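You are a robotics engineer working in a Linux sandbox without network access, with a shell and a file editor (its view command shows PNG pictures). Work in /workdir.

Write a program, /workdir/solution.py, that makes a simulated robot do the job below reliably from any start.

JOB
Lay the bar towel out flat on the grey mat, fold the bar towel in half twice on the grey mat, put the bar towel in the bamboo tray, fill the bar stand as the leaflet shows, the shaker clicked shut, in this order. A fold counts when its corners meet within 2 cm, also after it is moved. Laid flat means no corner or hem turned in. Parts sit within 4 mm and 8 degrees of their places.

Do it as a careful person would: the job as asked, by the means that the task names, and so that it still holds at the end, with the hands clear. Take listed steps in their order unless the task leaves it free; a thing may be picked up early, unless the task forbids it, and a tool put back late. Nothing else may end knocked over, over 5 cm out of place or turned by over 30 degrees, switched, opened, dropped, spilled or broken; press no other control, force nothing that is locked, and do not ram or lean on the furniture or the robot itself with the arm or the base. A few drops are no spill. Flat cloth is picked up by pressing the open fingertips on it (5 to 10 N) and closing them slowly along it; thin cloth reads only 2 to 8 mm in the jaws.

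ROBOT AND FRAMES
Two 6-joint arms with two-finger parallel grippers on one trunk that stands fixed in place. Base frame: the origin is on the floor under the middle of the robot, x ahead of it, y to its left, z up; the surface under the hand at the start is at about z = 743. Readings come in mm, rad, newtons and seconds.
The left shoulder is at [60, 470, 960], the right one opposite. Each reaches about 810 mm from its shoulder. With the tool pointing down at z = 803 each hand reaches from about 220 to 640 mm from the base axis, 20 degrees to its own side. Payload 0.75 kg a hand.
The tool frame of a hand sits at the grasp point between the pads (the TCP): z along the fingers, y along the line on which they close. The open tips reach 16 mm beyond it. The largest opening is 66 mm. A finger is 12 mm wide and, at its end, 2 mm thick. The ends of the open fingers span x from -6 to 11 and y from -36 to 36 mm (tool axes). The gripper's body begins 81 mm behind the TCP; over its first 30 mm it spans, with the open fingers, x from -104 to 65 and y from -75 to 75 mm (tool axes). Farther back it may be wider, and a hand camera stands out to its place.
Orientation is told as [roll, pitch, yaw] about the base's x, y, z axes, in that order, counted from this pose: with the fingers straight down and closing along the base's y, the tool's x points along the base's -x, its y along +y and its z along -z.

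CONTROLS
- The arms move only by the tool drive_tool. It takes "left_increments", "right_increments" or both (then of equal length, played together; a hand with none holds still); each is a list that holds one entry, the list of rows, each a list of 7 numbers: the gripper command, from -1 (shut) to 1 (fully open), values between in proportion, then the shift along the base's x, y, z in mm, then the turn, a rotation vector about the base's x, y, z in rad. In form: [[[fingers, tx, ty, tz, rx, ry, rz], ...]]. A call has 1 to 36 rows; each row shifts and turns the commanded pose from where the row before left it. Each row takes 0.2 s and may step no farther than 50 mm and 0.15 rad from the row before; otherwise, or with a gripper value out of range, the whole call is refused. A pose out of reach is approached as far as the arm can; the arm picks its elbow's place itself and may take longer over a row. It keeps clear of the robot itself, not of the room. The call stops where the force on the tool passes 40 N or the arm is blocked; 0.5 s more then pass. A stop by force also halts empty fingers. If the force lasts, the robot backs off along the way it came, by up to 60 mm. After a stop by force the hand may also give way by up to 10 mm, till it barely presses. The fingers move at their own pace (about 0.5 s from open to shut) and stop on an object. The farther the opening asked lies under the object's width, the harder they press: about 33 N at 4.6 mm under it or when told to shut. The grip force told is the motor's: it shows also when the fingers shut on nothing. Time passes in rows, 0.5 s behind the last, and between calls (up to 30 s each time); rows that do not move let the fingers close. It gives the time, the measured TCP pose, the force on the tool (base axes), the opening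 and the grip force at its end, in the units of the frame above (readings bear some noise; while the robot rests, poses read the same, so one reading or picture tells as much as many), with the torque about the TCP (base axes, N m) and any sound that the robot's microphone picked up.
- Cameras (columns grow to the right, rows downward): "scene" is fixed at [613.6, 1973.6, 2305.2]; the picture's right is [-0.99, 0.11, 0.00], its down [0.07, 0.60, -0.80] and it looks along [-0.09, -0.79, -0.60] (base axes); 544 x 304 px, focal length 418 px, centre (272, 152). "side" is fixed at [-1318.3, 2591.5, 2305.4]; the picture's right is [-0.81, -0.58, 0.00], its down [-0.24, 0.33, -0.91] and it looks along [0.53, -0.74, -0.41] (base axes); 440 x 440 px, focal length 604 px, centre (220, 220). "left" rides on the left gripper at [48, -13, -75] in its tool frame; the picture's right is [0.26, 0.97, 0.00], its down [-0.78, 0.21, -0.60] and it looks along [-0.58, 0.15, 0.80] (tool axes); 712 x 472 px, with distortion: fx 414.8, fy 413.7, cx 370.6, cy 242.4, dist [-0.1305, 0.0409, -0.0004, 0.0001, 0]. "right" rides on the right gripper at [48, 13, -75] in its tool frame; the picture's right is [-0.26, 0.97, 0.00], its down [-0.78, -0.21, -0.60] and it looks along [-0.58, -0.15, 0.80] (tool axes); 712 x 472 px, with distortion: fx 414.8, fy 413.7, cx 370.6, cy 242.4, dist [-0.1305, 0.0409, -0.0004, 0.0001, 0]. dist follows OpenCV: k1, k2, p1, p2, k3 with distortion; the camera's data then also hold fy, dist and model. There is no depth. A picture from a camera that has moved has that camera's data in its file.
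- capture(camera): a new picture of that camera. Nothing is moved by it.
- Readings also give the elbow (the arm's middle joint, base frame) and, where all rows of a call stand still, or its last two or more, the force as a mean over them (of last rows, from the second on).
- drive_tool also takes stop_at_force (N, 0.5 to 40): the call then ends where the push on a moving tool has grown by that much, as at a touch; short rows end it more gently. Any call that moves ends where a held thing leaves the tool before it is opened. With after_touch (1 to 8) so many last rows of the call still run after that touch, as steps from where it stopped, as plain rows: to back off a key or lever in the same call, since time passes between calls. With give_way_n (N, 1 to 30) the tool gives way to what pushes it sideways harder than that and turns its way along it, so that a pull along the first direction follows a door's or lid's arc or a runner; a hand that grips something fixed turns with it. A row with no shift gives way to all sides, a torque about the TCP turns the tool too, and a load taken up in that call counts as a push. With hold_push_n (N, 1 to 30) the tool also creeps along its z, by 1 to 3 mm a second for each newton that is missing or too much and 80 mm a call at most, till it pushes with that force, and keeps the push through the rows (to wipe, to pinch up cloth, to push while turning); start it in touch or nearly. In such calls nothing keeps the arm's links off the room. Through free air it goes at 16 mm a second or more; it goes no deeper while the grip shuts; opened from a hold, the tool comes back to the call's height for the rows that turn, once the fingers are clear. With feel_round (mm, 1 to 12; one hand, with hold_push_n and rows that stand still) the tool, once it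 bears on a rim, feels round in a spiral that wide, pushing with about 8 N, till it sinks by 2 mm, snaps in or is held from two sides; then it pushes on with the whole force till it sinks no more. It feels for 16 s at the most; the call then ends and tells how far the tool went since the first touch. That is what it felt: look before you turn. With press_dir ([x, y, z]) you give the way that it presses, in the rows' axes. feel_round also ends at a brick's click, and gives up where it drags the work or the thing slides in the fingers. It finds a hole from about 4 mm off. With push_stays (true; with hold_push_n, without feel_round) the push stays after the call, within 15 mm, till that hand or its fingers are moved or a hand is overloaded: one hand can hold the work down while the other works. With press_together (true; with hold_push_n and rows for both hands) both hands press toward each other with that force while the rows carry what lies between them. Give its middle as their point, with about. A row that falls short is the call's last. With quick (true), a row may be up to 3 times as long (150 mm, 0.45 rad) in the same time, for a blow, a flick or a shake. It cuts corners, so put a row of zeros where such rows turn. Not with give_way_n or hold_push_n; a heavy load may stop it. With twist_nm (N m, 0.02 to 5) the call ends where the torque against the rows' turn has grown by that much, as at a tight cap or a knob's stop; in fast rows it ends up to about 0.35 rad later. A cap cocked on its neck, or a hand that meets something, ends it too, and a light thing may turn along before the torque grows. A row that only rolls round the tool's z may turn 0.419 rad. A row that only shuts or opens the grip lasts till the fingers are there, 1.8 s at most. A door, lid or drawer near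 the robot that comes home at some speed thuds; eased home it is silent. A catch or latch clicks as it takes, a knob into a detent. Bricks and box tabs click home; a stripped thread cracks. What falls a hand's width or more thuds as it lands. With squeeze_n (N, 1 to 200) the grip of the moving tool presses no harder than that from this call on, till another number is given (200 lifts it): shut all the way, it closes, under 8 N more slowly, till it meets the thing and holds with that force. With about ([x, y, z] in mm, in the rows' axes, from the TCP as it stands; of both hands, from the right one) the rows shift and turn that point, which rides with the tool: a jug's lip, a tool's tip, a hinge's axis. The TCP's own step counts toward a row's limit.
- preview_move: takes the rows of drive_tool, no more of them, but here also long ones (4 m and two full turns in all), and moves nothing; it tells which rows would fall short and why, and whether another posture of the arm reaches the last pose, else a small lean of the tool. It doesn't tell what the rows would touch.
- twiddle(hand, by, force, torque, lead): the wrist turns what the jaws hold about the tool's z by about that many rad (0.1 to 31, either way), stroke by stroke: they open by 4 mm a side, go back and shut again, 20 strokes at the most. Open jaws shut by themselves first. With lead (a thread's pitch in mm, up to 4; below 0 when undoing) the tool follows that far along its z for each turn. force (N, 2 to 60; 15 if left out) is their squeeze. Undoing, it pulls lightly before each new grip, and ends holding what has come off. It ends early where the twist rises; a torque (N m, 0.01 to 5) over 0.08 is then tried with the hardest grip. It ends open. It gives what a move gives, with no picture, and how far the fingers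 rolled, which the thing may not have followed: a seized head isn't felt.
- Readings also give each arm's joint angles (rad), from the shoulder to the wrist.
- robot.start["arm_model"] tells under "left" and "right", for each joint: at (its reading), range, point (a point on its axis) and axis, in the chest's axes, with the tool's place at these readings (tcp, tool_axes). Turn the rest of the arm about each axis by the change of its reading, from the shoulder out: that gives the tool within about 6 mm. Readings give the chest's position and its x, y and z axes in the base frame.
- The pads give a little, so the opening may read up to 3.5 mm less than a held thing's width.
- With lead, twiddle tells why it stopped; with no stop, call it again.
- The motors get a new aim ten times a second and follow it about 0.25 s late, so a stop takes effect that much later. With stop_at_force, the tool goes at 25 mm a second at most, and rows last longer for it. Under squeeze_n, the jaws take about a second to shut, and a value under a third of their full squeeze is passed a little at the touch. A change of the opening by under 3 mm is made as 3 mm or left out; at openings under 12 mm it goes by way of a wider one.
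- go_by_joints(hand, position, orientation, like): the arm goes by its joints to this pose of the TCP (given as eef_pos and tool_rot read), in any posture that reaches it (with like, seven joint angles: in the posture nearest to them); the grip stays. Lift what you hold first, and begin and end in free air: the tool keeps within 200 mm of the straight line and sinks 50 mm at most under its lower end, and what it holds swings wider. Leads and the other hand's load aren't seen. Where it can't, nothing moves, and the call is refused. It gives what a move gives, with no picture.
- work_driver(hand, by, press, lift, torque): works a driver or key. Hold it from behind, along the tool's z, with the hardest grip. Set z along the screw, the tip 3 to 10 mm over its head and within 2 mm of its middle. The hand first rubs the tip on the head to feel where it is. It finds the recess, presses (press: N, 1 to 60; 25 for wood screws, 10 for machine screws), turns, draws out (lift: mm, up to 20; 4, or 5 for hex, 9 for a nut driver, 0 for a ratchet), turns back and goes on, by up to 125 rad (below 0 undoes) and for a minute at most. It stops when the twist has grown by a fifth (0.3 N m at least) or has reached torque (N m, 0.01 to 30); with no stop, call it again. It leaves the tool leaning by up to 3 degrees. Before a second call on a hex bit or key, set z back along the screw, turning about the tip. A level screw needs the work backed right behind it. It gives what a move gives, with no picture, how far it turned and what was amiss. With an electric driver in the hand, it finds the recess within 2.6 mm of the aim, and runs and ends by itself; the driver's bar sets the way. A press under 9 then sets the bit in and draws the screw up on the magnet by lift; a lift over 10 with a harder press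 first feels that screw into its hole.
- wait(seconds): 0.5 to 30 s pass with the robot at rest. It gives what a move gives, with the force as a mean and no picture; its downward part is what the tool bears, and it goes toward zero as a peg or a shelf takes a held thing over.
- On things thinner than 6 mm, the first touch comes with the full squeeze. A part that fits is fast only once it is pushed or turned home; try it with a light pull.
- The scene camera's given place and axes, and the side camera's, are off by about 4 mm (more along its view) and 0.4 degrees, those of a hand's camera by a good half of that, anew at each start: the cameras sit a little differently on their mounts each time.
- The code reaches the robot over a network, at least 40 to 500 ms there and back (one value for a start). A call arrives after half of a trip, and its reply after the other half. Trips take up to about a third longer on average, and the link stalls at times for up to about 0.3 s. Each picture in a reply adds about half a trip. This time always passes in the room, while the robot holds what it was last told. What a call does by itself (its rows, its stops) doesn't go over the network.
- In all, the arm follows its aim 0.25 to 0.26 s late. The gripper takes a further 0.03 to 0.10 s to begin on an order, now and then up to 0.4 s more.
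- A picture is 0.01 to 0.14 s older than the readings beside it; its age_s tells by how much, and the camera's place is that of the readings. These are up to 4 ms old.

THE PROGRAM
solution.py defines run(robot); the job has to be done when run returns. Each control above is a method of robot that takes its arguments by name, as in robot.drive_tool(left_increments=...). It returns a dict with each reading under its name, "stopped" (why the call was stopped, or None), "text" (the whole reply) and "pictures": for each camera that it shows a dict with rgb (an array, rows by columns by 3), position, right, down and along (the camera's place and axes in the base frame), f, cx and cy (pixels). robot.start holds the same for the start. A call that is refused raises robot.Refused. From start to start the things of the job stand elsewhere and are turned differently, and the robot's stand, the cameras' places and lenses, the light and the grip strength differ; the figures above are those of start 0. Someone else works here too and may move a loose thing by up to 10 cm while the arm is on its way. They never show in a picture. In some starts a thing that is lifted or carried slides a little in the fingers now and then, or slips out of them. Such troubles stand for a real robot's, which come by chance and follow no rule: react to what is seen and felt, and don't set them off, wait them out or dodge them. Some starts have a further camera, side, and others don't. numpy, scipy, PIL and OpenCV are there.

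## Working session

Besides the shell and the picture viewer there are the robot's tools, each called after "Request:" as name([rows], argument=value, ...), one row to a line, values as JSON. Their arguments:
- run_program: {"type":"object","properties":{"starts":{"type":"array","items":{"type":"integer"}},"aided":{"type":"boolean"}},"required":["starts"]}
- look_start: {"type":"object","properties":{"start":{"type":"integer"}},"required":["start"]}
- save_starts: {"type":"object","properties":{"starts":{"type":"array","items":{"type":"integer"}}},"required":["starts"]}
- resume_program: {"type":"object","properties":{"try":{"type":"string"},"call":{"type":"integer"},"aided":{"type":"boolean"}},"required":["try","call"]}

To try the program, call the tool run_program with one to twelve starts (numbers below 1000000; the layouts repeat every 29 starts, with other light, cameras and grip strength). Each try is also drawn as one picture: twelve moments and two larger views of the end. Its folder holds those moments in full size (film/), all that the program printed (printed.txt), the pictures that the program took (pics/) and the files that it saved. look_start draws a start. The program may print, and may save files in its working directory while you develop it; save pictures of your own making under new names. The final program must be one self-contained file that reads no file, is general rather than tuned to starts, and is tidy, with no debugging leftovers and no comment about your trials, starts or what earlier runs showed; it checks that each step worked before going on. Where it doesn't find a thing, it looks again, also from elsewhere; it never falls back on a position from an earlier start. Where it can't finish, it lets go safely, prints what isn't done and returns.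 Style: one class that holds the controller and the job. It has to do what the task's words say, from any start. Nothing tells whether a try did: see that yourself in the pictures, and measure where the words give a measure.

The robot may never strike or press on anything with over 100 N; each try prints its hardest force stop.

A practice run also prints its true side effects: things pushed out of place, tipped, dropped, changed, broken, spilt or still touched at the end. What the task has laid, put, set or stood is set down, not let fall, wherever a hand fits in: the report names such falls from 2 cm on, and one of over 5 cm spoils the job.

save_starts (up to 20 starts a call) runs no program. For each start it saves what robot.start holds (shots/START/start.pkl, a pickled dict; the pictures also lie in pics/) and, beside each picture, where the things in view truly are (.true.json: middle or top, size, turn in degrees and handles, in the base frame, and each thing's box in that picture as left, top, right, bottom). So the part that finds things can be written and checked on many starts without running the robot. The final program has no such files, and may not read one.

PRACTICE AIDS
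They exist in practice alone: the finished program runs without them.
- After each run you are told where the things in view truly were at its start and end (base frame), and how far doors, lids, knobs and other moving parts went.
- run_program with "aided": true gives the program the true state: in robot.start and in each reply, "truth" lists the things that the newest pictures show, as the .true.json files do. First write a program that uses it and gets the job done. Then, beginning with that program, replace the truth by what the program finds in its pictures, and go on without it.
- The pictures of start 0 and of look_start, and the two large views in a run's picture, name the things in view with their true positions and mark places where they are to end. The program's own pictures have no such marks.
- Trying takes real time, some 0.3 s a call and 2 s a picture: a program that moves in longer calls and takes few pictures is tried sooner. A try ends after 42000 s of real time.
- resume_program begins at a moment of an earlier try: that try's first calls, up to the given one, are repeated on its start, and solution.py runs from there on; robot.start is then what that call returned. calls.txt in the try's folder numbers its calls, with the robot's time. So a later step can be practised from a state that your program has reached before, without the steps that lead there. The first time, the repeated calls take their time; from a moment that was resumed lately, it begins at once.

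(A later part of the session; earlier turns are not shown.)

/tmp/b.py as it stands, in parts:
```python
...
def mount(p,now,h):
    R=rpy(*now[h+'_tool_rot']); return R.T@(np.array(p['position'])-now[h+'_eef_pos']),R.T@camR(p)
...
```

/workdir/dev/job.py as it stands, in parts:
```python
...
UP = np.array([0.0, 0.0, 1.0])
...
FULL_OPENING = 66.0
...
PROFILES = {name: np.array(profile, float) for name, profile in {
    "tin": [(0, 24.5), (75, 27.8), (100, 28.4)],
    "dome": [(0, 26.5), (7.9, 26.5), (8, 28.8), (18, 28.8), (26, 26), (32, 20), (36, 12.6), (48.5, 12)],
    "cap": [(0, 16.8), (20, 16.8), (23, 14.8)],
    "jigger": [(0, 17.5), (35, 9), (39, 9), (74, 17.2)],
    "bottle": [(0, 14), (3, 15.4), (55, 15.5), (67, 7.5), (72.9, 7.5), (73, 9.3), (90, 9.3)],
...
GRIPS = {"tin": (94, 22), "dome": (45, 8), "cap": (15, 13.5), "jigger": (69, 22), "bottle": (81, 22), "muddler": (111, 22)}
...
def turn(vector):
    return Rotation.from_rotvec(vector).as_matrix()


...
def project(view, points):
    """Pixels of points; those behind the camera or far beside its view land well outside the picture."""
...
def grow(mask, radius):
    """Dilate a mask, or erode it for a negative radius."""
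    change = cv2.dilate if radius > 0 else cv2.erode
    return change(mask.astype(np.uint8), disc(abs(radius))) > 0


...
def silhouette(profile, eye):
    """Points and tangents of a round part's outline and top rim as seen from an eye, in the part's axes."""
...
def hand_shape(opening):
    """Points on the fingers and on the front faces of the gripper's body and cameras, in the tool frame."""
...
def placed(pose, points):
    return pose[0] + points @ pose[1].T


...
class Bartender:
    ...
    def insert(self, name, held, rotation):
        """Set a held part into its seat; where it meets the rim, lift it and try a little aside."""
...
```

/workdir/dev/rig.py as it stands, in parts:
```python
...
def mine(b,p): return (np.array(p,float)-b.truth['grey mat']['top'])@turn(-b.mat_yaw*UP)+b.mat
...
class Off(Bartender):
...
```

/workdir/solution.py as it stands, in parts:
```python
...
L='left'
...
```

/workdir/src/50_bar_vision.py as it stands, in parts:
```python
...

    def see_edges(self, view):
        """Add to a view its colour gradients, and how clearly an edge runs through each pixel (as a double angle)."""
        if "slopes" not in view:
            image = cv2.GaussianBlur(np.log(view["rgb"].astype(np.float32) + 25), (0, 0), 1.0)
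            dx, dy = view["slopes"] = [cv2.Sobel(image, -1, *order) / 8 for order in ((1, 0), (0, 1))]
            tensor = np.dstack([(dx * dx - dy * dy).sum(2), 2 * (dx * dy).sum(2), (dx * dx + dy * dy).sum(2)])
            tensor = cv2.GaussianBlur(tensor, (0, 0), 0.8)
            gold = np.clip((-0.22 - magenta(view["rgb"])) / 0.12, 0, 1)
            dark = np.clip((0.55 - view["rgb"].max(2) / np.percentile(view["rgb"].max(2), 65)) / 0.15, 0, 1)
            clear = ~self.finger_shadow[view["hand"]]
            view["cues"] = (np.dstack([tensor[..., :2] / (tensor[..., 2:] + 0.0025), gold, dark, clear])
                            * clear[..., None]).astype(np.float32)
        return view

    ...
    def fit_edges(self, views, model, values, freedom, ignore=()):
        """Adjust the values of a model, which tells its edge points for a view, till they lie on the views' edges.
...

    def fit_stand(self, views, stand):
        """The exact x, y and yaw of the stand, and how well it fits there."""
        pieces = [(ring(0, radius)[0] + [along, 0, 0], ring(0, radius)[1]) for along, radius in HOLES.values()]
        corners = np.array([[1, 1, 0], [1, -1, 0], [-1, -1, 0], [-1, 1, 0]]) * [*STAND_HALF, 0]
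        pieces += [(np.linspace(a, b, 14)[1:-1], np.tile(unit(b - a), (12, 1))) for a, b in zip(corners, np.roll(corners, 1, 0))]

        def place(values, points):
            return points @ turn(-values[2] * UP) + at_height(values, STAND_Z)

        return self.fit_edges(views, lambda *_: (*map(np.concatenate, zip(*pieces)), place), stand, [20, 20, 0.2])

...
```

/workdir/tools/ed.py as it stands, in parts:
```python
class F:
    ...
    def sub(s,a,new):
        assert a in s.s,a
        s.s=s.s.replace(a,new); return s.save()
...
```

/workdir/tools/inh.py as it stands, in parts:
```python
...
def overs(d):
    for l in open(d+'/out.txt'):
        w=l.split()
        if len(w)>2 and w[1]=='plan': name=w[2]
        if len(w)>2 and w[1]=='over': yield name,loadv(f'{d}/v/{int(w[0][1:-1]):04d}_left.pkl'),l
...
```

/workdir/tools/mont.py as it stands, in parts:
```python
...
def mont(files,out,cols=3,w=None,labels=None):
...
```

```bash
cd /workdir && cat src/30_cloth_vision.py src/40_towel.py
```

```text
    # ------------------------------------------------------------------ seeing the towel

    def look_at(self, hand, target, heading, distance=450.0):
        """A picture of a place, as steeply from above as the arm allows, between its open fingers."""
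        for lean in np.arange(-0.1, 0.95, 0.1):
            pose = self.viewing_pose(hand, target, attitude(heading, lean), distance)
            if self.reach(hand, pose) is not None:
                break
        self.opening[hand] = FULL_OPENING
        self.swing({hand: pose})
        return self.look(hand)

    def see_towel(self, view):
        """Add to a view what it shows of the towel on the table: its patch of the chart and its outline's corners."""
        seen = view["seen"] = chart(view, ~self.finger_shadow[view["hand"]], CLOTH_Z) > 0.99
        view["tint"] = np.minimum(chart(view, magenta(view["rgb"]), CLOTH_Z), 0.5)
        least = np.interp(chart(view, view["rgb"][..., 1], CLOTH_Z), [140, 210], [0.33, 0.2])
        purple = grow(grow((view["tint"] > least) & seen, -1), 1)
        towel = view["towel"] = ndimage.binary_fill_holes(largest_patch(grow(grow(purple, 9), -9)))
        view.update(middle=None, corners=[])
        if towel.sum() > 1500:
            view["middle"] = chart_points(np.argwhere(towel), CLOTH_Z).mean(0)
            view["outline"] = outline(towel, CLOTH_Z)
            view["free"] = on_chart(grow(seen, -4), view["outline"]) > 0.5
            view["corners"] = list(self.outline_corners(view))
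        return view

    @staticmethod
    def outline_corners(view):
        """The towel's own corners, lying flat, score over 0.45: square, straight, with a stripe along one side."""
        points = view["outline"]
        ahead, behind = np.roll(points, -22, 0) - points, np.roll(points, 22, 0) - points
        angles = (bearing(behind.T) - bearing(ahead.T)) % (2 * np.pi)
        sharpest = (angles < 2.4) & (angles == ndimage.minimum_filter1d(angles, 31, mode="wrap"))
        for i in np.flatnonzero(sharpest & ndimage.minimum_filter1d(view["free"], 41, mode="wrap")):
            lines = [fit_line(points[(i + way * np.arange(5, 35)) % len(points)]) for way in (1, -1)]
            middles, sides, scatter = map(np.array, zip(*lines))
            point = meet(middles, sides)[0]
            point = point if norm(point - points[i]) < 6 else points[i]
            steps = np.arange(4.0, 45.0)[:, None]
            patch = on_chart(view["tint"], point + steps[:, None] * sides[0] + steps * sides[1])
            profiles = np.array([patch.mean(0), patch.mean(1)])
            long = profiles.var(1).argmax()
            stripe = steps[ndimage.uniform_filter1d(profiles[long], 9).argmin(), 0]
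            flaws = abs(sides[0] @ sides[1]) + scatter.max() / 4 + min(abs(stripe - 15.5) / 12, 1) ** 2 / 2
            yield {"point": point, "inward": turn(angles[i] / 2 * UP) @ unit(ahead[i]), "long": sides[long],
                   "short": sides[1 - long], "score": profiles[long].var() / (patch.var() + 1e-3) - flaws}

    @staticmethod
    def stripe_direction(view, around, radius):
        """The way that the towel's stripes mostly run near a point."""
        cells = np.argwhere(grow(view["towel"], -5))
        cells = tuple(cells[norm(chart_points(cells, around[2]) - around) < radius].T)
        slope = [ndimage.gaussian_filter(view["tint"], 2, order)[cells] for order in ((1, 0), (0, 1))]
        return compass(np.angle(((slope[0] + 1j * slope[1]) ** 2).sum()) / 2 + np.pi / 2)

    def find_towel(self):
        """A view that has the towel in its middle, wherever on the table it lies."""
        for hand, (x, y), heading in (("right", (160, -360), 0.1), ("right", (0, -60), 1.3), ("left", (0, 60), -1.3),
                                      ("right", (-40, -400), -0.3), ("right", (220, -100), 0.7),
                                      ("right", (200, -560), -0.3), ("left", (0, 300), 0.0)):
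            view = self.see_towel(self.look_at(hand, self.mat + [x, y, 0], heading))
            if view["middle"] is not None:
                if view["middle"][1] < self.mat[1] - 250:
                    heading = self.outward(hand, view["middle"])
                view = self.see_towel(self.look_at(hand, view["middle"], heading))
            if view["middle"] is not None:
                return view
        raise Trouble("the towel is not to be seen")

    def survey_mat(self):
        """Look at the mat from both sides. Tells the views and the points that the towel covers in both."""
        goals = {}
        for hand in HANDS:
            for back in range(0, 160, 8):
                goals[hand] = self.mat + [-75, SIDE[hand] * (320 + back), 370 - back / 3], attitude(-SIDE[hand] * np.pi / 2)
                if self.reach(hand, goals[hand]) is not None:
                    break
        self.opening = dict.fromkeys(HANDS, FULL_OPENING)
        self.swing(goals)
        views = {hand: self.see_towel(self.look(hand)) for hand in HANDS}
        left, right = views.values()
        covered = (left["towel"] | ~left["seen"]) & (right["towel"] | ~right["seen"]) & (left["towel"] | right["towel"])
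        self.tw()  #DBG
        if covered.sum() < 3000:
            raise Trouble("the towel is not on the mat")
        return views, chart_points(np.argwhere(covered), CLOTH_Z)

    def see_tray(self, view):
        """The best match in a view for the tray's rim, a thin bright line on wood: its strength, middle and yaw."""
        light = cv2.GaussianBlur(np.log(chart(view, view["rgb"][..., 1], TRAY_RIM_Z) + 15), (0, 0), 1.2)
        wood = (view["rgb"][..., 0] > 1.2 * view["rgb"][..., 2]) & ~self.finger_shadow[view["hand"]]
        layers = np.dstack([light, chart(view, wood, TRAY_RIM_Z)])[::2, ::2]
        half = np.round((TRAY_HALF + 3) / 2).astype(int)
        matches = []
        for degrees in np.arange(-90, 90, 1.5):
            warp = cv2.getRotationMatrix2D((175, 125), -degrees, 1) + [[0, 0, 25], [0, 0, 75]]
            light, wood = np.moveaxis(cv2.warpAffine(layers, warp, (400, 400)), 2, 0)
            sides = []
            for axis in (0, 1):
                ridge = light - np.maximum(np.roll(light, 3, axis), np.roll(light, -3, axis))
                line = ndimage.uniform_filter1d(np.clip(ridge / 0.1, 0, 1) * wood, 2 * half[1 - axis] - 12, 1 - axis)
                sides += [np.roll(line, way * half[axis], axis) for way in (1, -1)]
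            match = np.sort(sides, axis=0)[:3].mean(0)
            row, column = np.unravel_index(match.argmax(), match.shape)
            cell = 2 * cv2.invertAffineTransform(warp) @ [column, row, 1]
            matches.append((match.max(), chart_points(cell[None, ::-1], TRAY_Z)[0], np.radians(degrees)))
        return max(matches, key=lambda match: match[0])

    def find_tray(self):
        """A view of the tray, its middle, and the heading across its long sides."""
        for x, y, heading in ((-60, -400, -0.5), (-60, -400, 0.6), (60, -420, 0.0), (-40, -520, -0.3), (0, -280, 0.6)):
            view = self.look_at("right", self.mat + [x, y, 0], heading, 480)
            strength, middle, yaw = self.see_tray(view)
            self.say('tray', strength, middle, yaw)  #DBG
            if strength > 0.3:
                return view, middle, yaw
        raise Trouble("the bamboo tray is not to be seen")

    # ------------------------------------------------------------------ handling cloth

    def ground(self, point):
        """Height of cloth that lies at a place."""
        return CLOTH_Z if (np.abs(point - self.mat)[:2] < MAT_HALF + 10).all() else TABLE_Z + 1

    def touch_pose(self, hand, point, heading):
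        """Both fingertips level at a point, closing across heading or nearly so. None if out of reach."""
        choices = [(skew, lean, back) for skew in np.linspace(-0.6, 0.6, 7) for lean in np.linspace(0, 0.7, 15)
                   for back in (0, 1)]
        for skew, lean, back in sorted(choices, key=lambda c: 2 * abs(c[0]) + 0.7 * c[1] + 0.8 * c[2]):
            rotation = attitude(heading + skew + np.pi * back, lean)
            position = point - rotation @ (TIP + [min(5.0, 25 * lean), 0, 0])
            if all(self.reach(hand, (position + rise * UP, rotation)) is not None for rise in (-10, 70)):
                return position, rotation
        return None

    def pair(self, middle, half, roll=0.0):
        """Poses that face each other with the fingertips on either side of a point, tipped as far as need be."""
        poses = {}
        for hand in HANDS:
            axis = unit([-SIDE[hand], -np.clip((middle[2] - CLOTH_Z - 20) / 40, 0, 2), 0])
            for tilt in np.arange(0.0, 1.5, 0.05):
                rotation = turn(tilt * axis) @ turn([0, -roll, 0]) @ attitude(-SIDE[hand] * np.pi / 2, 0.1)
                poses[hand] = middle + [0, SIDE[hand] * half, 0] - rotation @ TIP, rotation
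                if self.reach(hand, (poses[hand][0] + [5, 0, 10], rotation)) is not None:
                    break
        return poses

    def span(self):
        return norm(self.tip("left") - self.tip("right"))

    def check_hold(self, hands):
        for hand in hands:
            if self.gap(hand) < CLOTH_GAP:
                raise Trouble(f"the towel is not in the {hand} hand")

    def come_down(self, goals, opening):
        """Bring the fingertips from above to just over the cloth."""
        if any(pose is None for pose in goals.values()):
            raise Trouble("the towel is out of reach")
        self.opening.update({hand: opening for hand in goals})
        self.swing({hand: (position + 70 * UP, rotation) for hand, (position, rotation) in goals.items()})
        for rise in (14, 4):
            self.glide({hand: [(position + rise * UP, rotation)] for hand, (position, rotation) in goals.items()}, 30)

    def rise(self, hands, height):
        count = int(height / 20) + 1
        self.drive(dict.fromkeys(hands, np.tile([0, 0, height / count, 0, 0, 0], (count, 1))))

    def pinch(self, goals, opening=PLEAT):
        """Press the open fingertips on the cloth, close them slowly along it and lift it a little."""
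        self.come_down(goals, opening)
        ramp = np.r_[[opening] * 4, np.arange(opening - 10, 2, -10), 0, 0]
        if self.drive(dict.fromkeys(goals, np.zeros((len(ramp), 6))), dict.fromkeys(goals, ramp),
                      hold_push_n=6, press_dir=[0, 0, -1]):
            self.set_fingers(goals, 0, 3)
        self.rise(goals, 30)
        self.say('pinch', {h: self.gap(h) for h in goals})  #DBG
        self.check_hold(goals)

    def carry(self, stations, step=30.0):
        """Lead the hands that hold the towel through a list of poses by hand."""
        stopped = self.glide({hand: [poses[hand] for poses in stations] for hand in stations[0]}, step)
        self.check_hold(stations[0])
        if stopped:
            raise Trouble("the hands were stopped while they carried the towel")

    def tauten(self, middle, half):
        """Lift the towel to a place and part the hands, but not against taut cloth. Tells half of their distance."""
        self.carry([self.pair(middle, min(self.span() / 2, half) - 12)])
        if self.glide({hand: [pose] for hand, pose in self.pair(middle, half).items()}, stop_at_force=18):
            self.say('taut stop', self.span(), self.force('left'), self.force('right'))  #DBG
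        self.check_hold(HANDS)
        self.say('taut', self.span(), 2 * half)  #DBG
        return min(half, self.span() / 2 + 2)

    def let_go(self, hands):
        self.set_fingers(hands, FULL_OPENING, 3)
        self.rise(hands, 60)

    def withdraw(self, hands, way):
        """Open the fingers a little and draw them off a hem."""
        rows = np.r_[[[0, 0, 2, 0, 0, 0]] * 2, [[*np.divide(way, 8), 0, 0, 0]] * 8]
        self.drive(dict.fromkeys(hands, rows), dict.fromkeys(hands, 16))
        self.rise(hands, 50)

    # ------------------------------------------------------------------ spreading the towel

    def corner_pose(self, hand, corner, by_hem):
        """Where to pinch a corner: by a pleat along its long hem, or across its tip."""
        if by_hem:
            way, point = corner["long"], corner["point"] + HEM_INSET * corner["long"] + (PLEAT / 2 + STUB) * corner["short"]
        else:
            way, point = corner["inward"], corner["point"] + PINCH_DEPTH * corner["inward"]
        return self.touch_pose(hand, at_height(point, self.ground(point)), bearing(way))

    def take_corners(self, corners, by_hem=True):
        """Pinch corners, and note how much of the long hem each grip uses up."""
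        self.say('corners', {h: (c['point'], round(c['score'], 2)) for h, c in corners.items()})  #DBG
        by_hem = {hand: by_hem and corner["score"] > FLAT_CORNER for hand, corner in corners.items()}
        self.inset.update({hand: HEM_INSET if by_hem[hand] else 1.4 * PINCH_DEPTH for hand in corners})
        self.pinch({hand: self.corner_pose(hand, corner, by_hem[hand]) for hand, corner in corners.items()},
                   PLEAT if any(by_hem.values()) else FULL_OPENING)

    def take_any_corner(self, view):
        """Pick the towel up where its outline looks most like one of its corners. Tells the hand."""
        hands = HANDS if view["middle"][1] > self.mat[1] + 120 else HANDS[::-1]
        middle = {"point": view["middle"], "inward": compass(self.outward(hands[0], view["middle"])), "score": -1}
        for corner in sorted(view["corners"], key=lambda c: self.dice.uniform(0, 0.2) - c["score"]) + [middle]:
            for hand in hands:
                if self.corner_pose(hand, corner, False) is not None:
                    self.swing({OTHER[hand]: self.resting_pose(OTHER[hand])})
                    self.take_corners({hand: corner}, False)
                    return hand
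        raise Trouble("the towel is out of reach")

    def trail(self, hand, twist):
        """Let the towel hang from one hand, then draw it over the mat so that its far end lies stretched out."""
        x, first = self.mat[0] - 60, -SIDE[hand] * 90
        last = self.mat[1] + 180 if hand == "left" else 0.4 * self.mat[1] - 280
        low = max(840, 1130 - 0.8 * abs(last - first))
        self.swing({OTHER[hand]: self.resting_pose(OTHER[hand])})
        position = self.pose(hand)[0]
        rotation = attitude(SIDE[hand] * (twist - np.pi / 2))
        self.swing({hand: self.aloft(hand, [min(position[0], 540), position[1], 1130], rotation)})
        self.check_hold([hand])
        self.carry([{hand: self.aloft(hand, [x, first, 1190], rotation)}], 45)
        self.carry([{hand: self.aloft(hand, point, rotation)} for point in np.linspace([x, first, 1150], [x, last, low], 3)])

    def hold_diagonal(self, holder):
        """Trail the towel until its far end is a flat corner opposite the held one, and pinch that too.

        Tells the hand that has the new corner, and whether its long hem runs away from the robot (1) or toward it (-1).
        """
        for attempt, twist in enumerate((0.1, -0.2, 0.4, 0.1, 0.1)):
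            self.trail(holder, twist)
            hand, held = OTHER[holder], self.tip(holder)
            view = self.see_towel(self.look_at(hand, at_height(held + [0, SIDE[hand] * 290, 0], CLOTH_Z), -SIDE[hand] * 1.4))
            if not view["corners"]:
                raise Trouble("the towel's far end is not to be seen")
            end = max(view["corners"], key=lambda c: SIDE[hand] * c["point"][1] + 25 * c["score"])
            along = self.stripe_direction(view, end["point"], 120)
            self.say('end len', norm(end["point"] - held), 'score', end['score'], 'stripes', along); self.tw()  #DBG
            if norm(end["point"] - held) < 1.55 * norm(TOWEL_HALF):
                self.take_corners({hand: end}, False)
                middle = (held + self.tip(hand)) / 2
                self.carry([{holder: self.aloft(holder, at_height(middle + [0, SIDE[holder] * 130, 0], 790)),
                             hand: self.aloft(hand, at_height(middle + [0, SIDE[hand] * 140, 0], 820))}])
                self.let_go([holder])
                holder = hand
            elif end["score"] > FLAT_CORNER or attempt >= 3:
                self.take_corners({hand: end})
                slant = np.cross(end["long"], end["short"])[2] if end["score"] > FLAT_CORNER else along[0] * along[1]
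                return hand, 1 if slant * SIDE[holder] > 0 else -1
        raise Trouble("no two opposite corners of the towel were found")

    def hold_long_hem(self, keeper, way):
        """Lay the towel down doubled along its diagonal; one hand then changes over to the upper flap's corner."""
        half = self.tauten(self.mat + [-20, -40, 310], 186)
        wipes = ((70, 240), (-50, 120), (-130, 110), (-140, 280), (-140, 230), (20, 70), (120, 16))
        self.carry([self.pair(self.mat + [-way * x - 20, -40, z], half) for x, z in wipes])
        hand = OTHER[keeper]
        self.let_go([hand])
        held = at_height(self.tip(keeper), CLOTH_Z)
        view = self.see_towel(self.look_at(hand, held + [way * 150, SIDE[hand] * 270, 0], -SIDE[hand] * 1.3, 400))

        def merit(corner):
            hem = held - corner["point"]
            return corner["score"] + unit(hem) @ corner["long"] - abs(norm(hem) - 2 * TOWEL_HALF[1] + 20) / 100

        self.say('flap', keeper, np.array([merit(c) for c in view["corners"]])); self.tw(); self.mark('W')  #DBG
        if max(map(merit, view["corners"]), default=0) < 0.2:
            raise Trouble("the corner of the towel's upper flap is hidden")
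        self.take_corners({hand: max(view["corners"], key=merit)})

    def towel_place(self):
        """Where the flat towel's middle belongs: on the mat, a little toward the robot and away from the bar."""
        return at_height(self.mat + [-15, -18, 0], CLOTH_Z)

    def lay_out(self):
        """Let the towel hang from a long hem and draw it onto the mat, toward the robot.

        The fingers leave along the mat, trailing, which unrolls the pleats that they held.
        """
        left, right = (self.inset[hand] for hand in HANDS)
        place = self.towel_place() + [0, (right - left) / 2, 0]
        half = self.tauten(place + [40, 0, 300], TOWEL_HALF[1] - (left + right) / 2 - 2)
        end = PLEAT + STUB - TOWEL_HALF[0]
        stations = ((165, 280, 0), (165, 225, 0), (65, 120, 0.2), (-15, 55, 0.4), (end + 10, 25, 0.5), (end, 8, 0.5))
        self.carry([self.pair(place + [x, 0, z], half, roll) for x, z, roll in stations])
        self.say('down', self.span(), self.tip('left') - place, self.tip('right') - place)  #DBG
        self.withdraw(HANDS, [-90, 0, 0])

    @staticmethod
    def outermost(views, direction):
        return max(views["left"]["corners"] + views["right"]["corners"], key=lambda c: c["point"] @ direction + 30 * c["score"])

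    def lay_again(self, views, axes, way):
        """Take a long hem by its corners and lay the towel anew."""
        self.take_corners({hand: self.outermost(views, axes @ [way, SIDE[hand], 0]) for hand in HANDS})
        self.lay_out()

    def smooth(self, views, axes, way):
        """Press on two opposite corners and stroke them apart."""
        goals, rows = {}, {}
        for hand in HANDS:
            out = SIDE[hand] * np.array([way, 1, 0])
            point = self.outermost(views, axes @ out)["point"] - axes @ (out * [16, 30, 0])
            goals[hand] = self.touch_pose(hand, point, bearing(-axes @ (out * [0, 1, 0])))
            rows[hand] = np.outer([0] * 4 + [6] * 5, np.r_[unit(axes @ (out * [*TOWEL_HALF, 0])), 0, 0, 0])
        self.come_down(goals, 0)
        self.drive(rows, hold_push_n=3, press_dir=[0, 0, -1])
        self.rise(HANDS, 50)

    # ------------------------------------------------------------------ folding

    def fold_lengthwise(self, middle, axes):
        """Lift the flat towel by both ends of its middle line, so that its halves fall together, and lay it down."""
        half = TOWEL_HALF[1] - 18
        self.pinch({hand: self.touch_pose(hand, middle + SIDE[hand] * half * axes[:, 1], bearing(-SIDE[hand] * axes[:, 1]))
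                    for hand in HANDS}, PLEAT)
        place = self.towel_place()
        self.carry([self.pair(place + [x, 0, z], half) for x, z in ((0, 170), (60, 135), (-10, 60), (-70, 20), (-100, 6))], 20)
        self.let_go(HANDS)

    def rolled(self, tip, roll, yaw=0.0):
        """The right hand, closing along y, with its fingers swung to the left by roll, or more if it takes more."""
        for more in np.arange(0.0, 1.5, 0.05):
            for lean in (0.0, 0.1, 0.2):
                rotation = turn(yaw * UP) @ turn([roll + more, 0, 0]) @ attitude(0.0, lean)
                position = tip - rotation @ TIP
                if all(self.reach("right", (position + [0, 4, z], rotation)) is not None for z in (-8, 10)):
                    return position, rotation
        raise Trouble("the towel is out of reach")

    def take_edge(self, edge, yaw, thickness, bite):
        """Take all layers at the towel's right edge: one finger holds them down, the other scrapes them up to it."""
        inward = compass(yaw + np.pi / 2)

        def pose(opening):
            roll = min(thickness / opening, EDGE_ROLL)
            return self.rolled(at_height(edge + (bite - opening / 2) * inward, edge[2] + opening / 2 * roll), roll, yaw)

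        ramp = np.r_[[bite + 12] * 6, np.arange(bite + 5, 8, -7), 0, 0]
        poses = [pose(max(opening, 10)) for opening in ramp]
        rows = increments(poses)
        self.come_down({"right": poses[0]}, ramp[0])
        if self.drive({"right": rows}, {"right": ramp[1:]}, hold_push_n=7, press_dir=[0, 0, -1]):
            self.set_fingers(["right"], 0, 3)
        self.say('edge', self.gap('right'), self.tip('right') - edge)  #DBG
        self.rise(["right"], 30)
        self.check_hold(["right"])

    @staticmethod
    def end_corners(view, side):
        """The far and the near corner at the folded towel's left (side 1) or right end."""
        if len(view["corners"]) < 2:
            raise Trouble("the folded towel's end is not to be seen")
        corners = [max(view["corners"], key=lambda c: c["point"] @ [way, side, 0])["point"] for way in (1, -1)]
        return on_level(view, project(view, corners), CLOTH_Z + 4)

    def lead_edge(self, stations, yaw=0.0, step=20.0):
        self.carry([{"right": self.rolled(np.asarray(tip, float), roll, yaw)} for tip, roll in stations], step)

    def fold_across(self, views):
        """Take the strip by its right end, draw it well into that hand's reach, and turn the end over onto the other."""
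        far, near = self.end_corners(views["right"], -1)
        self.take_edge(at_height(far - 56 * unit(far - near), MAT_Z), 0.0, 6.5, BITE)
        start = at_height([self.tip("right")[0], self.mat[1] - 10 - 2 * TOWEL_HALF[1] + BITE, 0], CLOTH_Z + 45)
        self.lead_edge([(at_height(self.tip("right"), CLOTH_Z + 40), EDGE_ROLL), (start, EDGE_ROLL)])
        far, near = self.end_corners(self.see_towel(self.look_at("left", self.mat + [-50, -20, 0], -np.pi / 2, 380)), 1)
        self.say('left end', far, near); self.tw()  #DBG
        end = far - 56 * unit(far - near) - [2, BITE + 4, 0]
        self.swing({"left": self.resting_pose("left")})
        arc = ((0.12, 90), (0.35, 120), (0.6, 110), (0.85, 65), (0.97, 30), (1, 14))
        self.lead_edge([(at_height(start + part * (end - start), CLOTH_Z + z), EDGE_ROLL - 0.8 * part) for part, z in arc])
        self.say('flipped', self.tip('right') - end, self.pose('right')[1][:, 2] * 100)  #DBG
        self.withdraw(["right"], [0, 60, 0])

    def draw_into_tray(self, views):
        """Take the folded towel by its back and draw it over the rim, so low that its layers stay together."""
        _, tray, yaw = self.find_tray()
        inward = compass(yaw - np.pi / 2)
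        self.take_edge(at_height(self.end_corners(views["right"], -1).mean(0), MAT_Z), 0.0, 14.0, self.bite)
        end = tray + 72 * inward
        self.lead_edge([(at_height(self.tip("right") - [0, 10, 0], TRAY_RIM_Z + 22), self.r0),
                        (at_height(tray - 90 * inward, TRAY_RIM_Z + 22), self.r0), (end - 20 * inward + 23 * UP, self.r0),
                        (end + 6 * UP, self.r0)], yaw, 15)
        self.drive({"right": np.tile([0, -3, 1, 0, 0, 0], (4, 1))}, {"right": [12, 20, 28, 36]})
        self.rise(["right"], 60)
```

```bash
cd /workdir && cat solution.py dev/rig.py tools/inh.py tools/build.py tools/bsum.sh tools/ed.py; ls dev tools
```

```text
import sys; sys.path.insert(0,'/workdir/dev')
from ex import *
L='left'
def main(b):
    b.calibrate(); b.mark('cal'); b.swing({'right':b.resting_pose('right')})
    def survey(names):
        vs=[b.look_at(L,np.array([x,y,770.]),h,440) for x,y,h in ((380,330,0.9),(380,400,-0.6),(540,350,0),(450,300,-1.3))]
        return b.search_bar(vs,names)
    todo=list(GRIPS); survey(todo); b.mark('seen'); bad=0
    while todo and bad<3:
        try: b.move_part(todo[0]); todo.pop(0)
        except Trouble as e:
            b.say('Trouble:',e,b.now['stopped'],b.pose(L)[0]); bad+=1; b.set_fingers([L],b.gap(L)+20,3); b.look_over(b.pose(L)[0],0,0)
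            if not survey(todo): break
    b.say('DONE',todo,(b.tr('bottle')['yaw']-b.tr('stand')['yaw']+180)%360-180)
run=go(main)
import os
os.environ['OMP_NUM_THREADS']='1'; os.environ['OPENBLAS_NUM_THREADS']='1'
import sys,pickle,time,traceback,re,glob
from job import *
cv2.setNumThreads(1)
np.set_printoptions(precision=1,suppress=True,linewidth=220)
def mine(b,p): return (np.array(p,float)-b.truth['grey mat']['top'])@turn(-b.mat_yaw*UP)+b.mat
class Tap:
    def __init__(s,robot,rig): s._r=robot; s._g=rig; s.start=robot.start; s.Refused=robot.Refused
    def __getattr__(s,n):
        def f(**k):
            t=time.time(); o=getattr(s._r,n)(**k); g=s._g; g.n+=1
            if n!='capture': pickle.dump((g.n,n,k,{a:b for a,b in o.items() if a not in('truth','pictures','text')}),open('calls.pkl','ab'))
            if o.get('truth'): g.truth.update({x['name']:x for x in o['truth']})
            if n!='capture' and 'time' in o:
                hs=[h for h in HANDS if h+'_increments' in k]
                snd=[l for l in o['text'].split('\n') if re.search('sound|heard|click|thud|short|felt|feel',l)]
                print(g.n,n,{a:b for a,b in k.items() if 'incr' not in a},'t',o['time'],'real',round(time.time()-t),*[(h[0],len(k[h+'_increments'][0]),o[h+'_eef_pos'],o[h+'_contact_force'],o[h+'_finger_gap']) for h in hs],o['stopped'] or '',snd or '',file=g.calls,flush=True)
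            return o
        return f
class Rig(Bartender):
    def __init__(s,robot,state=None):
        s.n=0; s.truth={x['name']:x for x in robot.start.get('truth',[])}
        s.out=open('out.txt','w'); s.calls=open('moves.txt','w'); os.makedirs('v',exist_ok=True)
        s.start_no=int(re.search(r'start(\d+)',os.getcwd()).group(1))
        if state:
            s.__dict__.update(pickle.load(open(state,'rb'))); s.robot=Tap(robot,s); s.now=robot.start if 'left_eef_pos' in robot.start else s.now
        else: super().__init__(Tap(robot,s))
        pickle.dump((s.n,'start',{},{a:b for a,b in s.now.items() if a not in('truth','pictures','text')}),open('calls.pkl','wb'))
    def say(s,*a): print(f'[{s.n}]',*[np.round(x,2) if isinstance(x,float) else x for x in a],file=s.out,flush=True)
    def state(s): return {k:v for k,v in s.__dict__.items() if k not in('robot','out','calls')}
    def mark(s,name):
        pickle.dump(s.state(),open(f'state_{s.n}_{name}.pkl','wb')); s.say('MARK',name,'t',s.now.get('time'))
    def look(s,hand):
        v=super().look(hand); w={k:x for k,x in v.items() if k!='rgb'}; w['png']=cv2.imencode('.jpg',v['rgb'][...,::-1],[1,97,cv2.IMWRITE_JPEG_SAMPLING_FACTOR,cv2.IMWRITE_JPEG_SAMPLING_FACTOR_444])[1]; w['truth']=dict(s.truth)
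        pickle.dump(w,open(f'v/{s.n:04d}_{hand}.pkl','wb')); v['n']=s.n; return v
    def corners(s): return mine(s,s.truth['bar towel']['own_corners'])
    def tw(s):
        t=s.truth.get('bar towel')
        if t: s.say('   TRUE',np.round(s.corners()-s.mat).astype(int).tolist(),t['lies_open'],t['top_z'],{k:v for k,v in t.items() if k not in('name','centre','corners','own_corners','lies_open','top_z','box')} or '')
def loadv(f):
    v=pickle.load(open(f,'rb')); v['rgb']=cv2.imdecode(v['png'],1)[...,::-1].copy(); v['file']=f; v['n']=int(os.path.basename(f)[:4]); return v
class Off(Bartender):
    def __init__(s,f):
        if os.path.isdir(f): f=sorted(glob.glob(f+'/state_*.pkl'),key=os.path.getmtime)[-1]
        s.__dict__.update(pickle.load(open(f,'rb')))
    def say(s,*a): print(*a)
    def tw(s): pass
    def mark(s,n): pass
def _tr(s,name): return [t for n,t in s.truth.items() if n.endswith(name)][0]
def _foot(s,name):
    t=_tr(s,name); return mine(s,t['centre'])-PROFILES[name][-1,0]/2*UP
def _off(s,name,foot):
    try: return foot-_foot(s,name)
    except Exception: return ''
for c in (Rig,Off): c.tr=_tr; c.foot=_foot; c.off=_off
def calls(d):
    f=open(d+'/calls.pkl','rb'); o=[]
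    while True:
        try: o.append(pickle.load(f))
        except EOFError: return o
import sys; sys.path[:0]=['/workdir/dev','/workdir/tools']
from rig import *; from mont import mont
def overs(d):
    for l in open(d+'/out.txt'):
        w=l.split()
        if len(w)>2 and w[1]=='plan': name=w[2]
        if len(w)>2 and w[1]=='over': yield name,loadv(f'{d}/v/{int(w[0][1:-1]):04d}_left.pkl'),l
if __name__=='__main__':
  ims=[];L=[]
  for d in ('runs/036_start19','runs/036_start9'):
    seen=set()
    for name,v,l in overs(d):
        if name in seen: continue
        seen.add(name); im=v['rgb'][...,::-1].copy(); H=hand_shape(v['gap'])
        for sd in (1,-1):
            P=project(v,placed(v['tool'],H[(H[:,2]>-56)&(H[:,1]*sd>0)])); cv2.polylines(im,[cv2.convexHull(P.astype(np.int32))],True,(0,255,0),1)
        ims.append(im[::-1,::-1].copy()); L.append(name)
  mont(ims,'view/a.jpg',4,400,L)
import glob,sys,re
s=''.join(open(f).read() for f in sorted(glob.glob('/workdir/src/*.py')))
s=s.replace('        #INIT\n','')
open('/workdir/dev/job.py','w').write(s)
if len(sys.argv)>1:
    s=re.sub(r'(?m)^.*#DBG\n','',s)
    open(sys.argv[1],'w').write(s)
for d in /workdir/runs/$1_start*; do echo -n "== ${d##*start}: "; grep -h -E "plan|height|press|Trouble|Error|DONE|label" $d/out.txt | awk '/plan/{printf " | %s",$3} /height/{printf " %.0f",$4} /press/{printf " P%s",$3} /label/{printf " L%.0f",$3} /Trouble|Error|DONE/{printf " <%s>",substr($0,1,170)}'; echo; done
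class F:
    def __init__(s,p): s.p='/workdir/src/'+p; s.s=open(s.p).read()
    def rep(s,a,b,new):
        i=s.s.index(a); j=s.s.index(b,i+1) if b else len(s.s); s.s=s.s[:i]+new+s.s[j:]; return s.save()
    def sub(s,a,new):
        assert a in s.s,a
        s.s=s.s.replace(a,new); return s.save()
    def save(s): open(s.p,'w').write(s.s); return s
dev:
__pycache__
b0.py
bar1.py
dry.py
ex.py
job.py
rig.py
v0.py

tools:
bar.py
bsum.sh
build.py
ch.py
ed.py
inh.py
lab.py
lag.py
lay.py
log.sh
mont.py
moved.py
ortho.py
pics.py
plan.py
pp.py
sum.py
tw.py
```

```bash
cd /workdir && bash tools/bsum.sh 036; grep -h -E "plan|over|height" runs/036_start{1,8,9,19}/out.txt | cut -c1-110 | head -90; ls runs | tail -22; cat dev/ex.py | head -60
```

```text
== 1:  | tin 1 | dome <[109] Trouble: the dome is not in the hand stopped in row 2 (left hand): the held thing left the tool; the commanded pose is now the measured one [379.5 490.4 790.6]> | dome -1 | cap -2 P7 P14 | jigger -7 <[245] Trouble: the jigger does not go into its place None [268.8 289.9 800.5]> | jigger -6 <[317] Trouble: the jigger does not go into its place None [267.5 287.5 801.5]> <[329] DONE ['jigger', 'bottle', 'muddler'] 110.0>
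== 19:  | tin 1 | dome 1 | cap 1 P7 P14 | jigger 22 19 19 18 18 18 18 17 -4 L1 | bottle -1 | muddler -1 <[353] DONE [] -3.0>
== 8:  | tin 1 | dome 2 P7 | cap 14 1 P7 | jigger 6 L-1 | bottle 2 | muddler <[249] Trouble: the fingers did not get down to the muddler None [368.  371.6 887.7]> <[261] DONE ['muddler'] 0.0>
== 9:  | tin 3 | dome 2 P7 P14 | cap 0 | jigger 21 22 22 21 20 20 20 19 20 19 19 19 <[303] Trouble: the jigger does not go into its place None [413.6 298.7 799. ]> | jigger -3 L-1 | bottle 2 | muddler 1 <[424] DONE [] 1.0>
[62] plan tin 28.0 [  0.   0. 340.]
[78] over [1.1 0.5 1.1] 1
[92] height 0 1.14 0
[96] plan dome 27.96 [  0.  20. 340.]
[121] plan dome 27.96 [  0.  20. 340.]
[137] over [ 1.6 -0.1 -0.4] 1
[147] height 0 -0.75 1
[151] plan cap 27.46 [  0. 280. 340.]
[167] over [ 2.3 -0.8 -1.6] 1
[179] height 0 -2.31 0
[185] plan jigger 23.67 [  5.7 320.  190. ]
[201] over [ 1.3 -0.2 -3.4] 0
[217] height 0 -6.56 0
[257] plan jigger 23.67 [  5.7 320.  190. ]
[273] over [ 1.8 -0.9 -1.9] 0
[289] height 0 -6.23 0
[62] plan tin 28.0 [  0. 330. 330.]
[79] over [-0.2 -1.7  0.8] 0
[92] height 0 0.87 0
[96] plan dome 28.0 [  0.   0. 330.]
[112] over [-0.9 -0.2  1. ] 0
[120] height 0 2.09 0
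[125] plan cap 22.18 [ 40.1  20.  330. ]
[140] over [-1.7 -0.3 -0.1] 1
[148] height 0 13.83 0
[150] over [-2.2  0.1 -0.8] 4
[161] height 1 1.26 0
[166] plan jigger 6.51 [  5.7 320.  310. ]
[184] over [ 0.4 -1.2  2.9] 1
[196] height 0 5.7 0
[208] plan bottle 19.66 [ 22.9 144.5 310. ]
[225] over [ 0.3 -1.1  1.4] 1
[238] height 0 1.84 0
[242] plan muddler 22.4 [ 40.1 340.  340. ]
[62] plan tin 27.49 [  0.   0. 350.]
[77] over [ 0.9 -0.3  3.5] 0
[90] height 0 3.19 0
[94] plan dome 27.2 [  5.7 350.  350. ]
[110] over [ 0.9 -0.7  3.1] 0
[119] height 0 1.93 0
[125] plan cap 27.2 [  5.7 330.  350. ]
[142] over [ 0.3 -0.2  1.2] 1
[154] height 0 0.12 1
[158] plan jigger 21.51 [ 28.6 330.   60. ]
[175] over [-0.6 -2.5  0.9] 1
[184] height 0 21.18 0
[186] over [-0.1 -4.9 -0.3] 4
[193] height 1 21.91 0
[195] over [ 0.2 -5.  -0.5] 4
[201] height 2 21.87 0
[203] over [ 0.5 -4.8 -0.8] 4
[211] height 3 20.73 0
[213] over [-1.6 -5.6 -2.4] 4
[219] height 4 19.89 0
[221] over [-0.9 -4.9 -3.5] 4
[229] height 5 20.17 0
[231] over [-0.9 -4.5 -2.7] 4
[239] height 6 19.92 0
[241] over [-0.7 -5.6 -2.6] 4
[247] height 7 19.42 0
[249] over [-1.2 -4.6 -3.5] 4
[256] height 8 19.88 0
[258] over [-0.6 -4.3 -2.7] 3
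[265] height 9 18.9 0
[267] over [-0.1 -4.2 -3.6] 3
[276] height 10 19.36 0
[278] over [ 1.8 -4.9 -3.5] 3
[286] height 11 18.83 0
[315] plan jigger 21.26 [ 22.9 330.   70. ]
[331] over [0.2 1.2 0.3] 1
[345] height 0 -2.88 0
[357] plan bottle 23.49 [ 17.2 259.3 330. ]
[373] over [-0.4  0.8  1.2] 1
[387] height 0 1.73 0
[391] plan muddler 24.0 [ 28.6 350.  340. ]
[407] over [-2.1 -0.6 -0. ] 1
[420] height 0 1.19 0
[62] plan tin 26.4 [ 11.5 350.  340. ]
[79] over [-0.7 -0.1 -0.1] 0
[94] height 0 0.58 0
[98] plan dome 25.79 [ 11.5 330.  340. ]
[114] over [-0.4 -0.8  0.3] 1
[123] height 0 0.74 1
[127] plan cap 16.31 [ 11.5  80.  340. ]
[143] over [ 0.7 -0.7  1.1] 1
[154] height 0 0.64 0
[160] plan jigger 27.73 [  0. 320. 300.]
[176] over [ 0.5 -1.8  1.6] 0
[183] height 0 21.62 0
[185] over [-1.4 -2.  -0.4] 2
029_start13
029_start15
029_start16
029_start3
029_start6
030_start19
030_start9
031_start9
032_start2
032_start9
033_start2
033_start5
033_start9
034_start1
034_start19
034_start8
034_start9
035_start9
036_start1
036_start19
036_start8
036_start9
from rig import *
def go(main,state=None):
    def run(robot):
        b=Rig(robot,state(robot) if callable(state) else state)
        try: main(b)
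        except Exception: b.say(traceback.format_exc()[-700:])
        b.mark('end')
    return run
def st(run,name):
    def f(robot):
        s=int(re.search(r'start(\d+)',os.getcwd()).group(1))
        return sorted(glob.glob(f'/workdir/runs/{run}_start{s}/state_*_{name}.pkl'))[-1]
    return f
def overview(b,hands=HANDS):
    g={}
    for h in hands:
        R=attitude(-SIDE[h]*1.57,0.0)
        p=b.mat+[-70,SIDE[h]*310,340]
        while b.reach(h,(p,R)) is None: p=p+[0,SIDE[h]*8,-3]
        g[h]=(p,R)
    b.opening={h:66 for h in HANDS}
    b.swing(g)
    vs=[b.see_towel(b.look(h)) for h in hands]; b.tw(); return vs
def tc(b): return b.corners()
def down(b,h,p,heading=None):
    heading=b.outward(h,p) if heading is None else heading
    q,R=b.touch_pose(h,at_height(p,744),heading)
    b.swing({h:(q+60*UP,R)}); b.glide({h:[(q+4*UP,R)]},25)
def hold(b,h,p,n=14):
    b.opening[h]=40; down(b,h,p); b.drive({h:np.zeros((4,6))},hold_push_n=n,press_dir=[0,0,-1],push_stays=True)
def wipe(b,h,p,q,n=2,w=0):
    b.opening[h]=w; down(b,h,p); b.drive({h:np.zeros((3,6))},hold_push_n=n,press_dir=[0,0,-1])
    e,R=b.touch_pose(h,at_height(q,b.tip(h)[2]),b.outward(h,q))
    b.glide({h:[(e,R)]},15,hold_push_n=n,press_dir=[0,0,-1]); b.say('wiped',b.tip(h)-q,b.force(h)); b.shift([h],50*UP)
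def spread(b,hands,w,n=4):
    ramp=np.r_[[0]*4,np.arange(8,w,8),w,w]
    b.drive({h:np.zeros((len(ramp),6)) for h in hands},{h:ramp for h in hands},hold_push_n=n,press_dir=[0,0,-1])
def closeups(b,idx):
    cs=tc(b)
    for h,i in idx: b.look_at(h,cs[i],b.outward(h,cs[i]),200)
def runno(): return int(re.search(r'runs/(\d+)',os.getcwd()).group(1))
def sv(b,n):
    views,pts=b.survey_mat(); m,a,s=rectangle(pts); b.say('RECT',n,m-b.mat,bearing(a[:,0]),s,len(pts)); b.mark(n); return views,m,a,s
def peek(b,h,target,heading,d=300):
    v=b.look_at(h,target,heading,d); b.tw(); return v
def edge_pinch(b,h,edge,inward,bite=36,w=50,roll=0.05,push=8,layers=2):
    side=np.sign(inward[1]); heading=bearing(inward)-side*np.pi/2
    point=at_height(edge+(bite-w/2)*inward,744.5)
    p,R=b.touch_pose(h,point,heading); T=turn(roll*np.cross(inward,UP))
    b.come_down({h:(point+T@(p-point),T@R)},w)
    ramp=np.r_[[w]*4,np.arange(w-8,2,-8),0,0]
    rows=np.outer(-np.diff(ramp,prepend=w)/2,np.r_[inward,0,0,0])
    if b.drive({h:rows},{h:ramp},hold_push_n=push,press_dir=[0,0,-1]): b.say('resend'); b.set_fingers([h],0,3)
    b.say('edge',b.gap(h),b.tip(h)-edge)
def tipped(b,h,tip,rot):
    axis=np.cross(compass(b.outward(h,tip)),UP)*[1,0.0,1]
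    for t in np.arange(0,1.2,0.04):
        R=turn(t*unit(axis))@rot; p=tip-R@TIP
        if b.reach(h,(p+10*UP,R)) is not None and b.reach(h,(p,R)) is not None: return p,R
def flip(b,m,a,end=148):
```

```bash
cd /workdir && cat > /tmp/e.py <<'EOF'
import sys; sys.path.insert(0,'/workdir/tools')
from ed import F
f=F('50_bar_vision.py')
f.sub('''            clear = ~self.finger_shadow[view["hand"]]
''','''            clear = ~self.fingers_in(view)
''')
f.sub('''    def see_edges(self, view):''','''    def fingers_in(self, view):
        """The pixels of a view that its own hand's fingers hide."""
        if view["gap"] > FULL_OPENING - 2:
            return self.finger_shadow[view["hand"]]
        shape, mask = hand_shape(view["gap"] + 2), np.zeros(view["rgb"].shape[:2], np.uint8)
        for side in (1, -1):
            finger = shape[(shape[:, 2] > -56) & (side * shape[:, 1] > 0)]
            cv2.fillConvexPoly(mask, cv2.convexHull(project(view, placed(view["tool"], finger)).astype(np.int32)), 1)
        return grow(mask, 4)

    def see_edges(self, view):''')
f.sub('''    def fit_stand(self, views, stand):''','''    def fit_held(self, view, name, held):
        """The pose in the tool frame of a part that may have shifted and tipped in the fingers, and how well it fits."""
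        grip = GRIPS[name][0] * UP

        def pose(values):
            rotation = turn(held[1][:, :2] @ values[3:]) @ held[1]
            return placed(held, grip) + values[:3] - rotation @ grip, rotation

        def model(view, values):
            foot, rotation = pose(values)
            eye = (self.mount["left"][0] - foot) @ rotation
            return *silhouette(PROFILES[name], eye), lambda values, points: placed(view["tool"], placed(pose(values), points))

        values, quality = self.fit_edges([view], model, np.zeros(5), [3, 0.7, 2, 0.05, 0.03], [name])
        return pose(values), quality

    def fit_stand(self, views, stand):''')
EOF
python3 /tmp/e.py && python3 tools/build.py && cat > /tmp/t.py <<'EOF'
import sys; sys.path[:0]=['/workdir/dev','/workdir/tools']
from inh import *
ims=[];L=[]
for d in sorted(glob.glob('runs/036_start*')):
    b=Off(d); b.parts={}; cnt={}
    for name,v,l in overs(d):
        b.truth=v['truth']; off=np.array([float(x) for x in re.search(r'\[([^\]]*)\]',l[l.index('over'):]).group(1).split()])
        t=b.tr(name); H=PROFILES[name][-1,0]
        foot=b.foot(name)+off
        p,R=v['tool']; held=((foot-p)@R,R.T)
        (f,r),q=b.fit_held(v,name,held)
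        c=placed(v['tool'],placed((f,r),H/2*UP)); ax=R@r[:,2]
        cnt[name]=cnt.get(name,0)+1
        if cnt[name]<5: print(d[-7:],name,'prior',off,'err',c-mine(b,t['centre']),'tilt',np.degrees(ax[:2]),t.get('tilt'),'footshift',placed(v['tool'],f)-foot,round(q,2))
        if d.endswith('9') and cnt[name]<(3 if name=='jigger' else 2):
            im=v['rgb'][...,::-1].copy(); P=silhouette(PROFILES[name],(b.mount['left'][0]-f)@r)[0]
            im[b.fingers_in(v)]//=2
            for u in project(v,placed(v['tool'],placed((f,r),P))): cv2.circle(im,tuple(int(x) for x in u),2,(0,0,255),-1)
            ims.append(im[::-1,::-1].copy()); L.append(name)
mont(ims,'view/a.jpg',4,450,L)
EOF
python3 /tmp/t.py
```

```text
_start1 tin prior [1.1 0.5 1.1] err [ 0.6  0.3 -0.8] tilt [0.1 0.1] 1 footshift [-0.6 -0.3 -1.9] 0.81
_start1 dome prior [ 1.6 -0.1 -0.4] err [ 1.1  0.3 -0.5] tilt [ 0.4 -0.2] 1 footshift [-0.7  0.4 -0.1] 0.78
_start1 cap prior [ 2.3 -0.8 -1.6] err [ 1.6 -0.6 -0. ] tilt [-0.7  0.2] 1 footshift [-0.6  0.1  1.6] 0.87
_start1 jigger prior [ 1.3 -0.2 -3.4] err [2.  0.1 0.1] tilt [ 0.1 -0.2] 0 footshift [0.6 0.5 3.5] 0.93
_start1 jigger prior [ 1.8 -0.9 -1.9] err [ 1.9 -0.7  0.6] tilt [-0.1  0.2] 0 footshift [0.2 0.1 2.5] 0.92
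start19 tin prior [-0.7 -0.1 -0.1] err [-0.8 -0.1  1.6] tilt [-0.1  0. ] 0 footshift [ 0.  -0.1  1.7] 0.97
start19 dome prior [-0.4 -0.8  0.3] err [-0.7 -0.5  1.5] tilt [ 0.8 -0.2] 1 footshift [-0.7  0.4  1.2] 0.94
start19 cap prior [ 0.7 -0.7  1.1] err [-0.2 -0.5  2.4] tilt [-0.9  0.5] 1 footshift [-0.7  0.1  1.3] 0.89
start19 jigger prior [ 0.5 -1.8  1.6] err [-0.1  0.3  3.6] tilt [-0.7 -0.2] 0 footshift [-0.1  2.2  2. ] 0.86
start19 jigger prior [-1.4 -2.  -0.4] err [-0.6 -0.5  3.3] tilt [-2.  -0.4] 2 footshift [2.1 1.7 3.8] 0.93
start19 jigger prior [-2.2 -1.9 -3.1] err [-1.  -0.   2.9] tilt [-1.6 -1.1] 1 footshift [2.2 2.6 6.1] 0.86
start19 jigger prior [-1.8 -1.3 -3.2] err [-1.2  0.6  3.3] tilt [-0.6 -0.5] 1 footshift [1.  2.2 6.6] 0.81
start19 bottle prior [ 0.9 -1.2  0.7] err [-0.3 -0.8  2.5] tilt [0.3 0.5] 1 footshift [-1.4 -0.1  1.8] 0.83
start19 muddler prior [-0.5  0.3  0.1] err [0.8 0.1 0.1] tilt [0.7 0.3] 0 footshift [ 0.6 -0.5  0. ] 0.73
_start8 tin prior [-0.2 -1.7  0.8] err [-1.1 -0.7  1.8] tilt [-0.5 -0.3] 0 footshift [-0.5  1.3  1. ] 0.86
_start8 dome prior [-0.9 -0.2  1. ] err [-0.5 -0.5  1.8] tilt [ 0.5 -0.5] 0 footshift [ 0.2 -0.1  0.8] 0.91
_start8 cap prior [-1.7 -0.3 -0.1] err [-2.  -0.2  1.7] tilt [-1.4  0.4] 1 footshift [-0.1 -0.   1.8] 0.75
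_start8 cap prior [-2.2  0.1 -0.8] err [-1.8 -0.1  1.4] tilt [ 2.8 -2.1] 4 footshift [-0.2  0.2  2.2] 0.95
_start8 jigger prior [ 0.4 -1.2  2.9] err [-0.3 -0.6  4.1] tilt [-0.9  0.2] 1 footshift [-0.1  0.5  1.2] 0.94
_start8 bottle prior [ 0.3 -1.1  1.4] err [ 1.  -1.1  2.5] tilt [-1.3 -0.7] 1 footshift [1.6 0.6 1.1] 0.71
_start9 tin prior [ 0.9 -0.3  3.5] err [0.3 0.1 1.2] tilt [ 0.5 -0.4] 0 footshift [-1.1  0.7 -2.3] 0.73
_start9 dome prior [ 0.9 -0.7  3.1] err [ 0.4 -0.7  3.4] tilt [0.1 0. ] 0 footshift [-0.5  0.   0.3] 0.9
_start9 cap prior [ 0.3 -0.2  1.2] err [-0.8 -0.1  2. ] tilt [-1.2 -0.3] 1 footshift [-0.9  0.1  0.8] 0.84
_start9 jigger prior [-0.6 -2.5  0.9] err [-0.1 -0.3  2.3] tilt [ 0.8 -1.1] 1 footshift [0.  2.9 1.4] 0.87
_start9 jigger prior [-0.1 -4.9 -0.3] err [-0.2 -0.6  2.2] tilt [ 1.9 -4.3] 4 footshift [-1.3  7.1  2.7] 0.9
_start9 jigger prior [ 0.2 -5.  -0.5] err [ 0.2 -0.6  2.2] tilt [ 1.5 -4.2] 4 footshift [-1.   7.1  2.8] 0.94
_start9 jigger prior [ 0.5 -4.8 -0.8] err [ 0.3 -0.8  2. ] tilt [ 1.5 -4.5] 4 footshift [-1.1  6.9  2.9] 0.94
_start9 bottle prior [-0.4  0.8  1.2] err [ 3.2 -2.4 -0.7] tilt [-1.8  3.2] 1 footshift [ 5.1 -5.7 -1.8] 0.54
_start9 muddler prior [-2.1 -0.6 -0. ] err [ 2.4 -1.3  0. ] tilt [-0.4 -0.9] 1 footshift [5.  0.3 0. ] 0.81
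```

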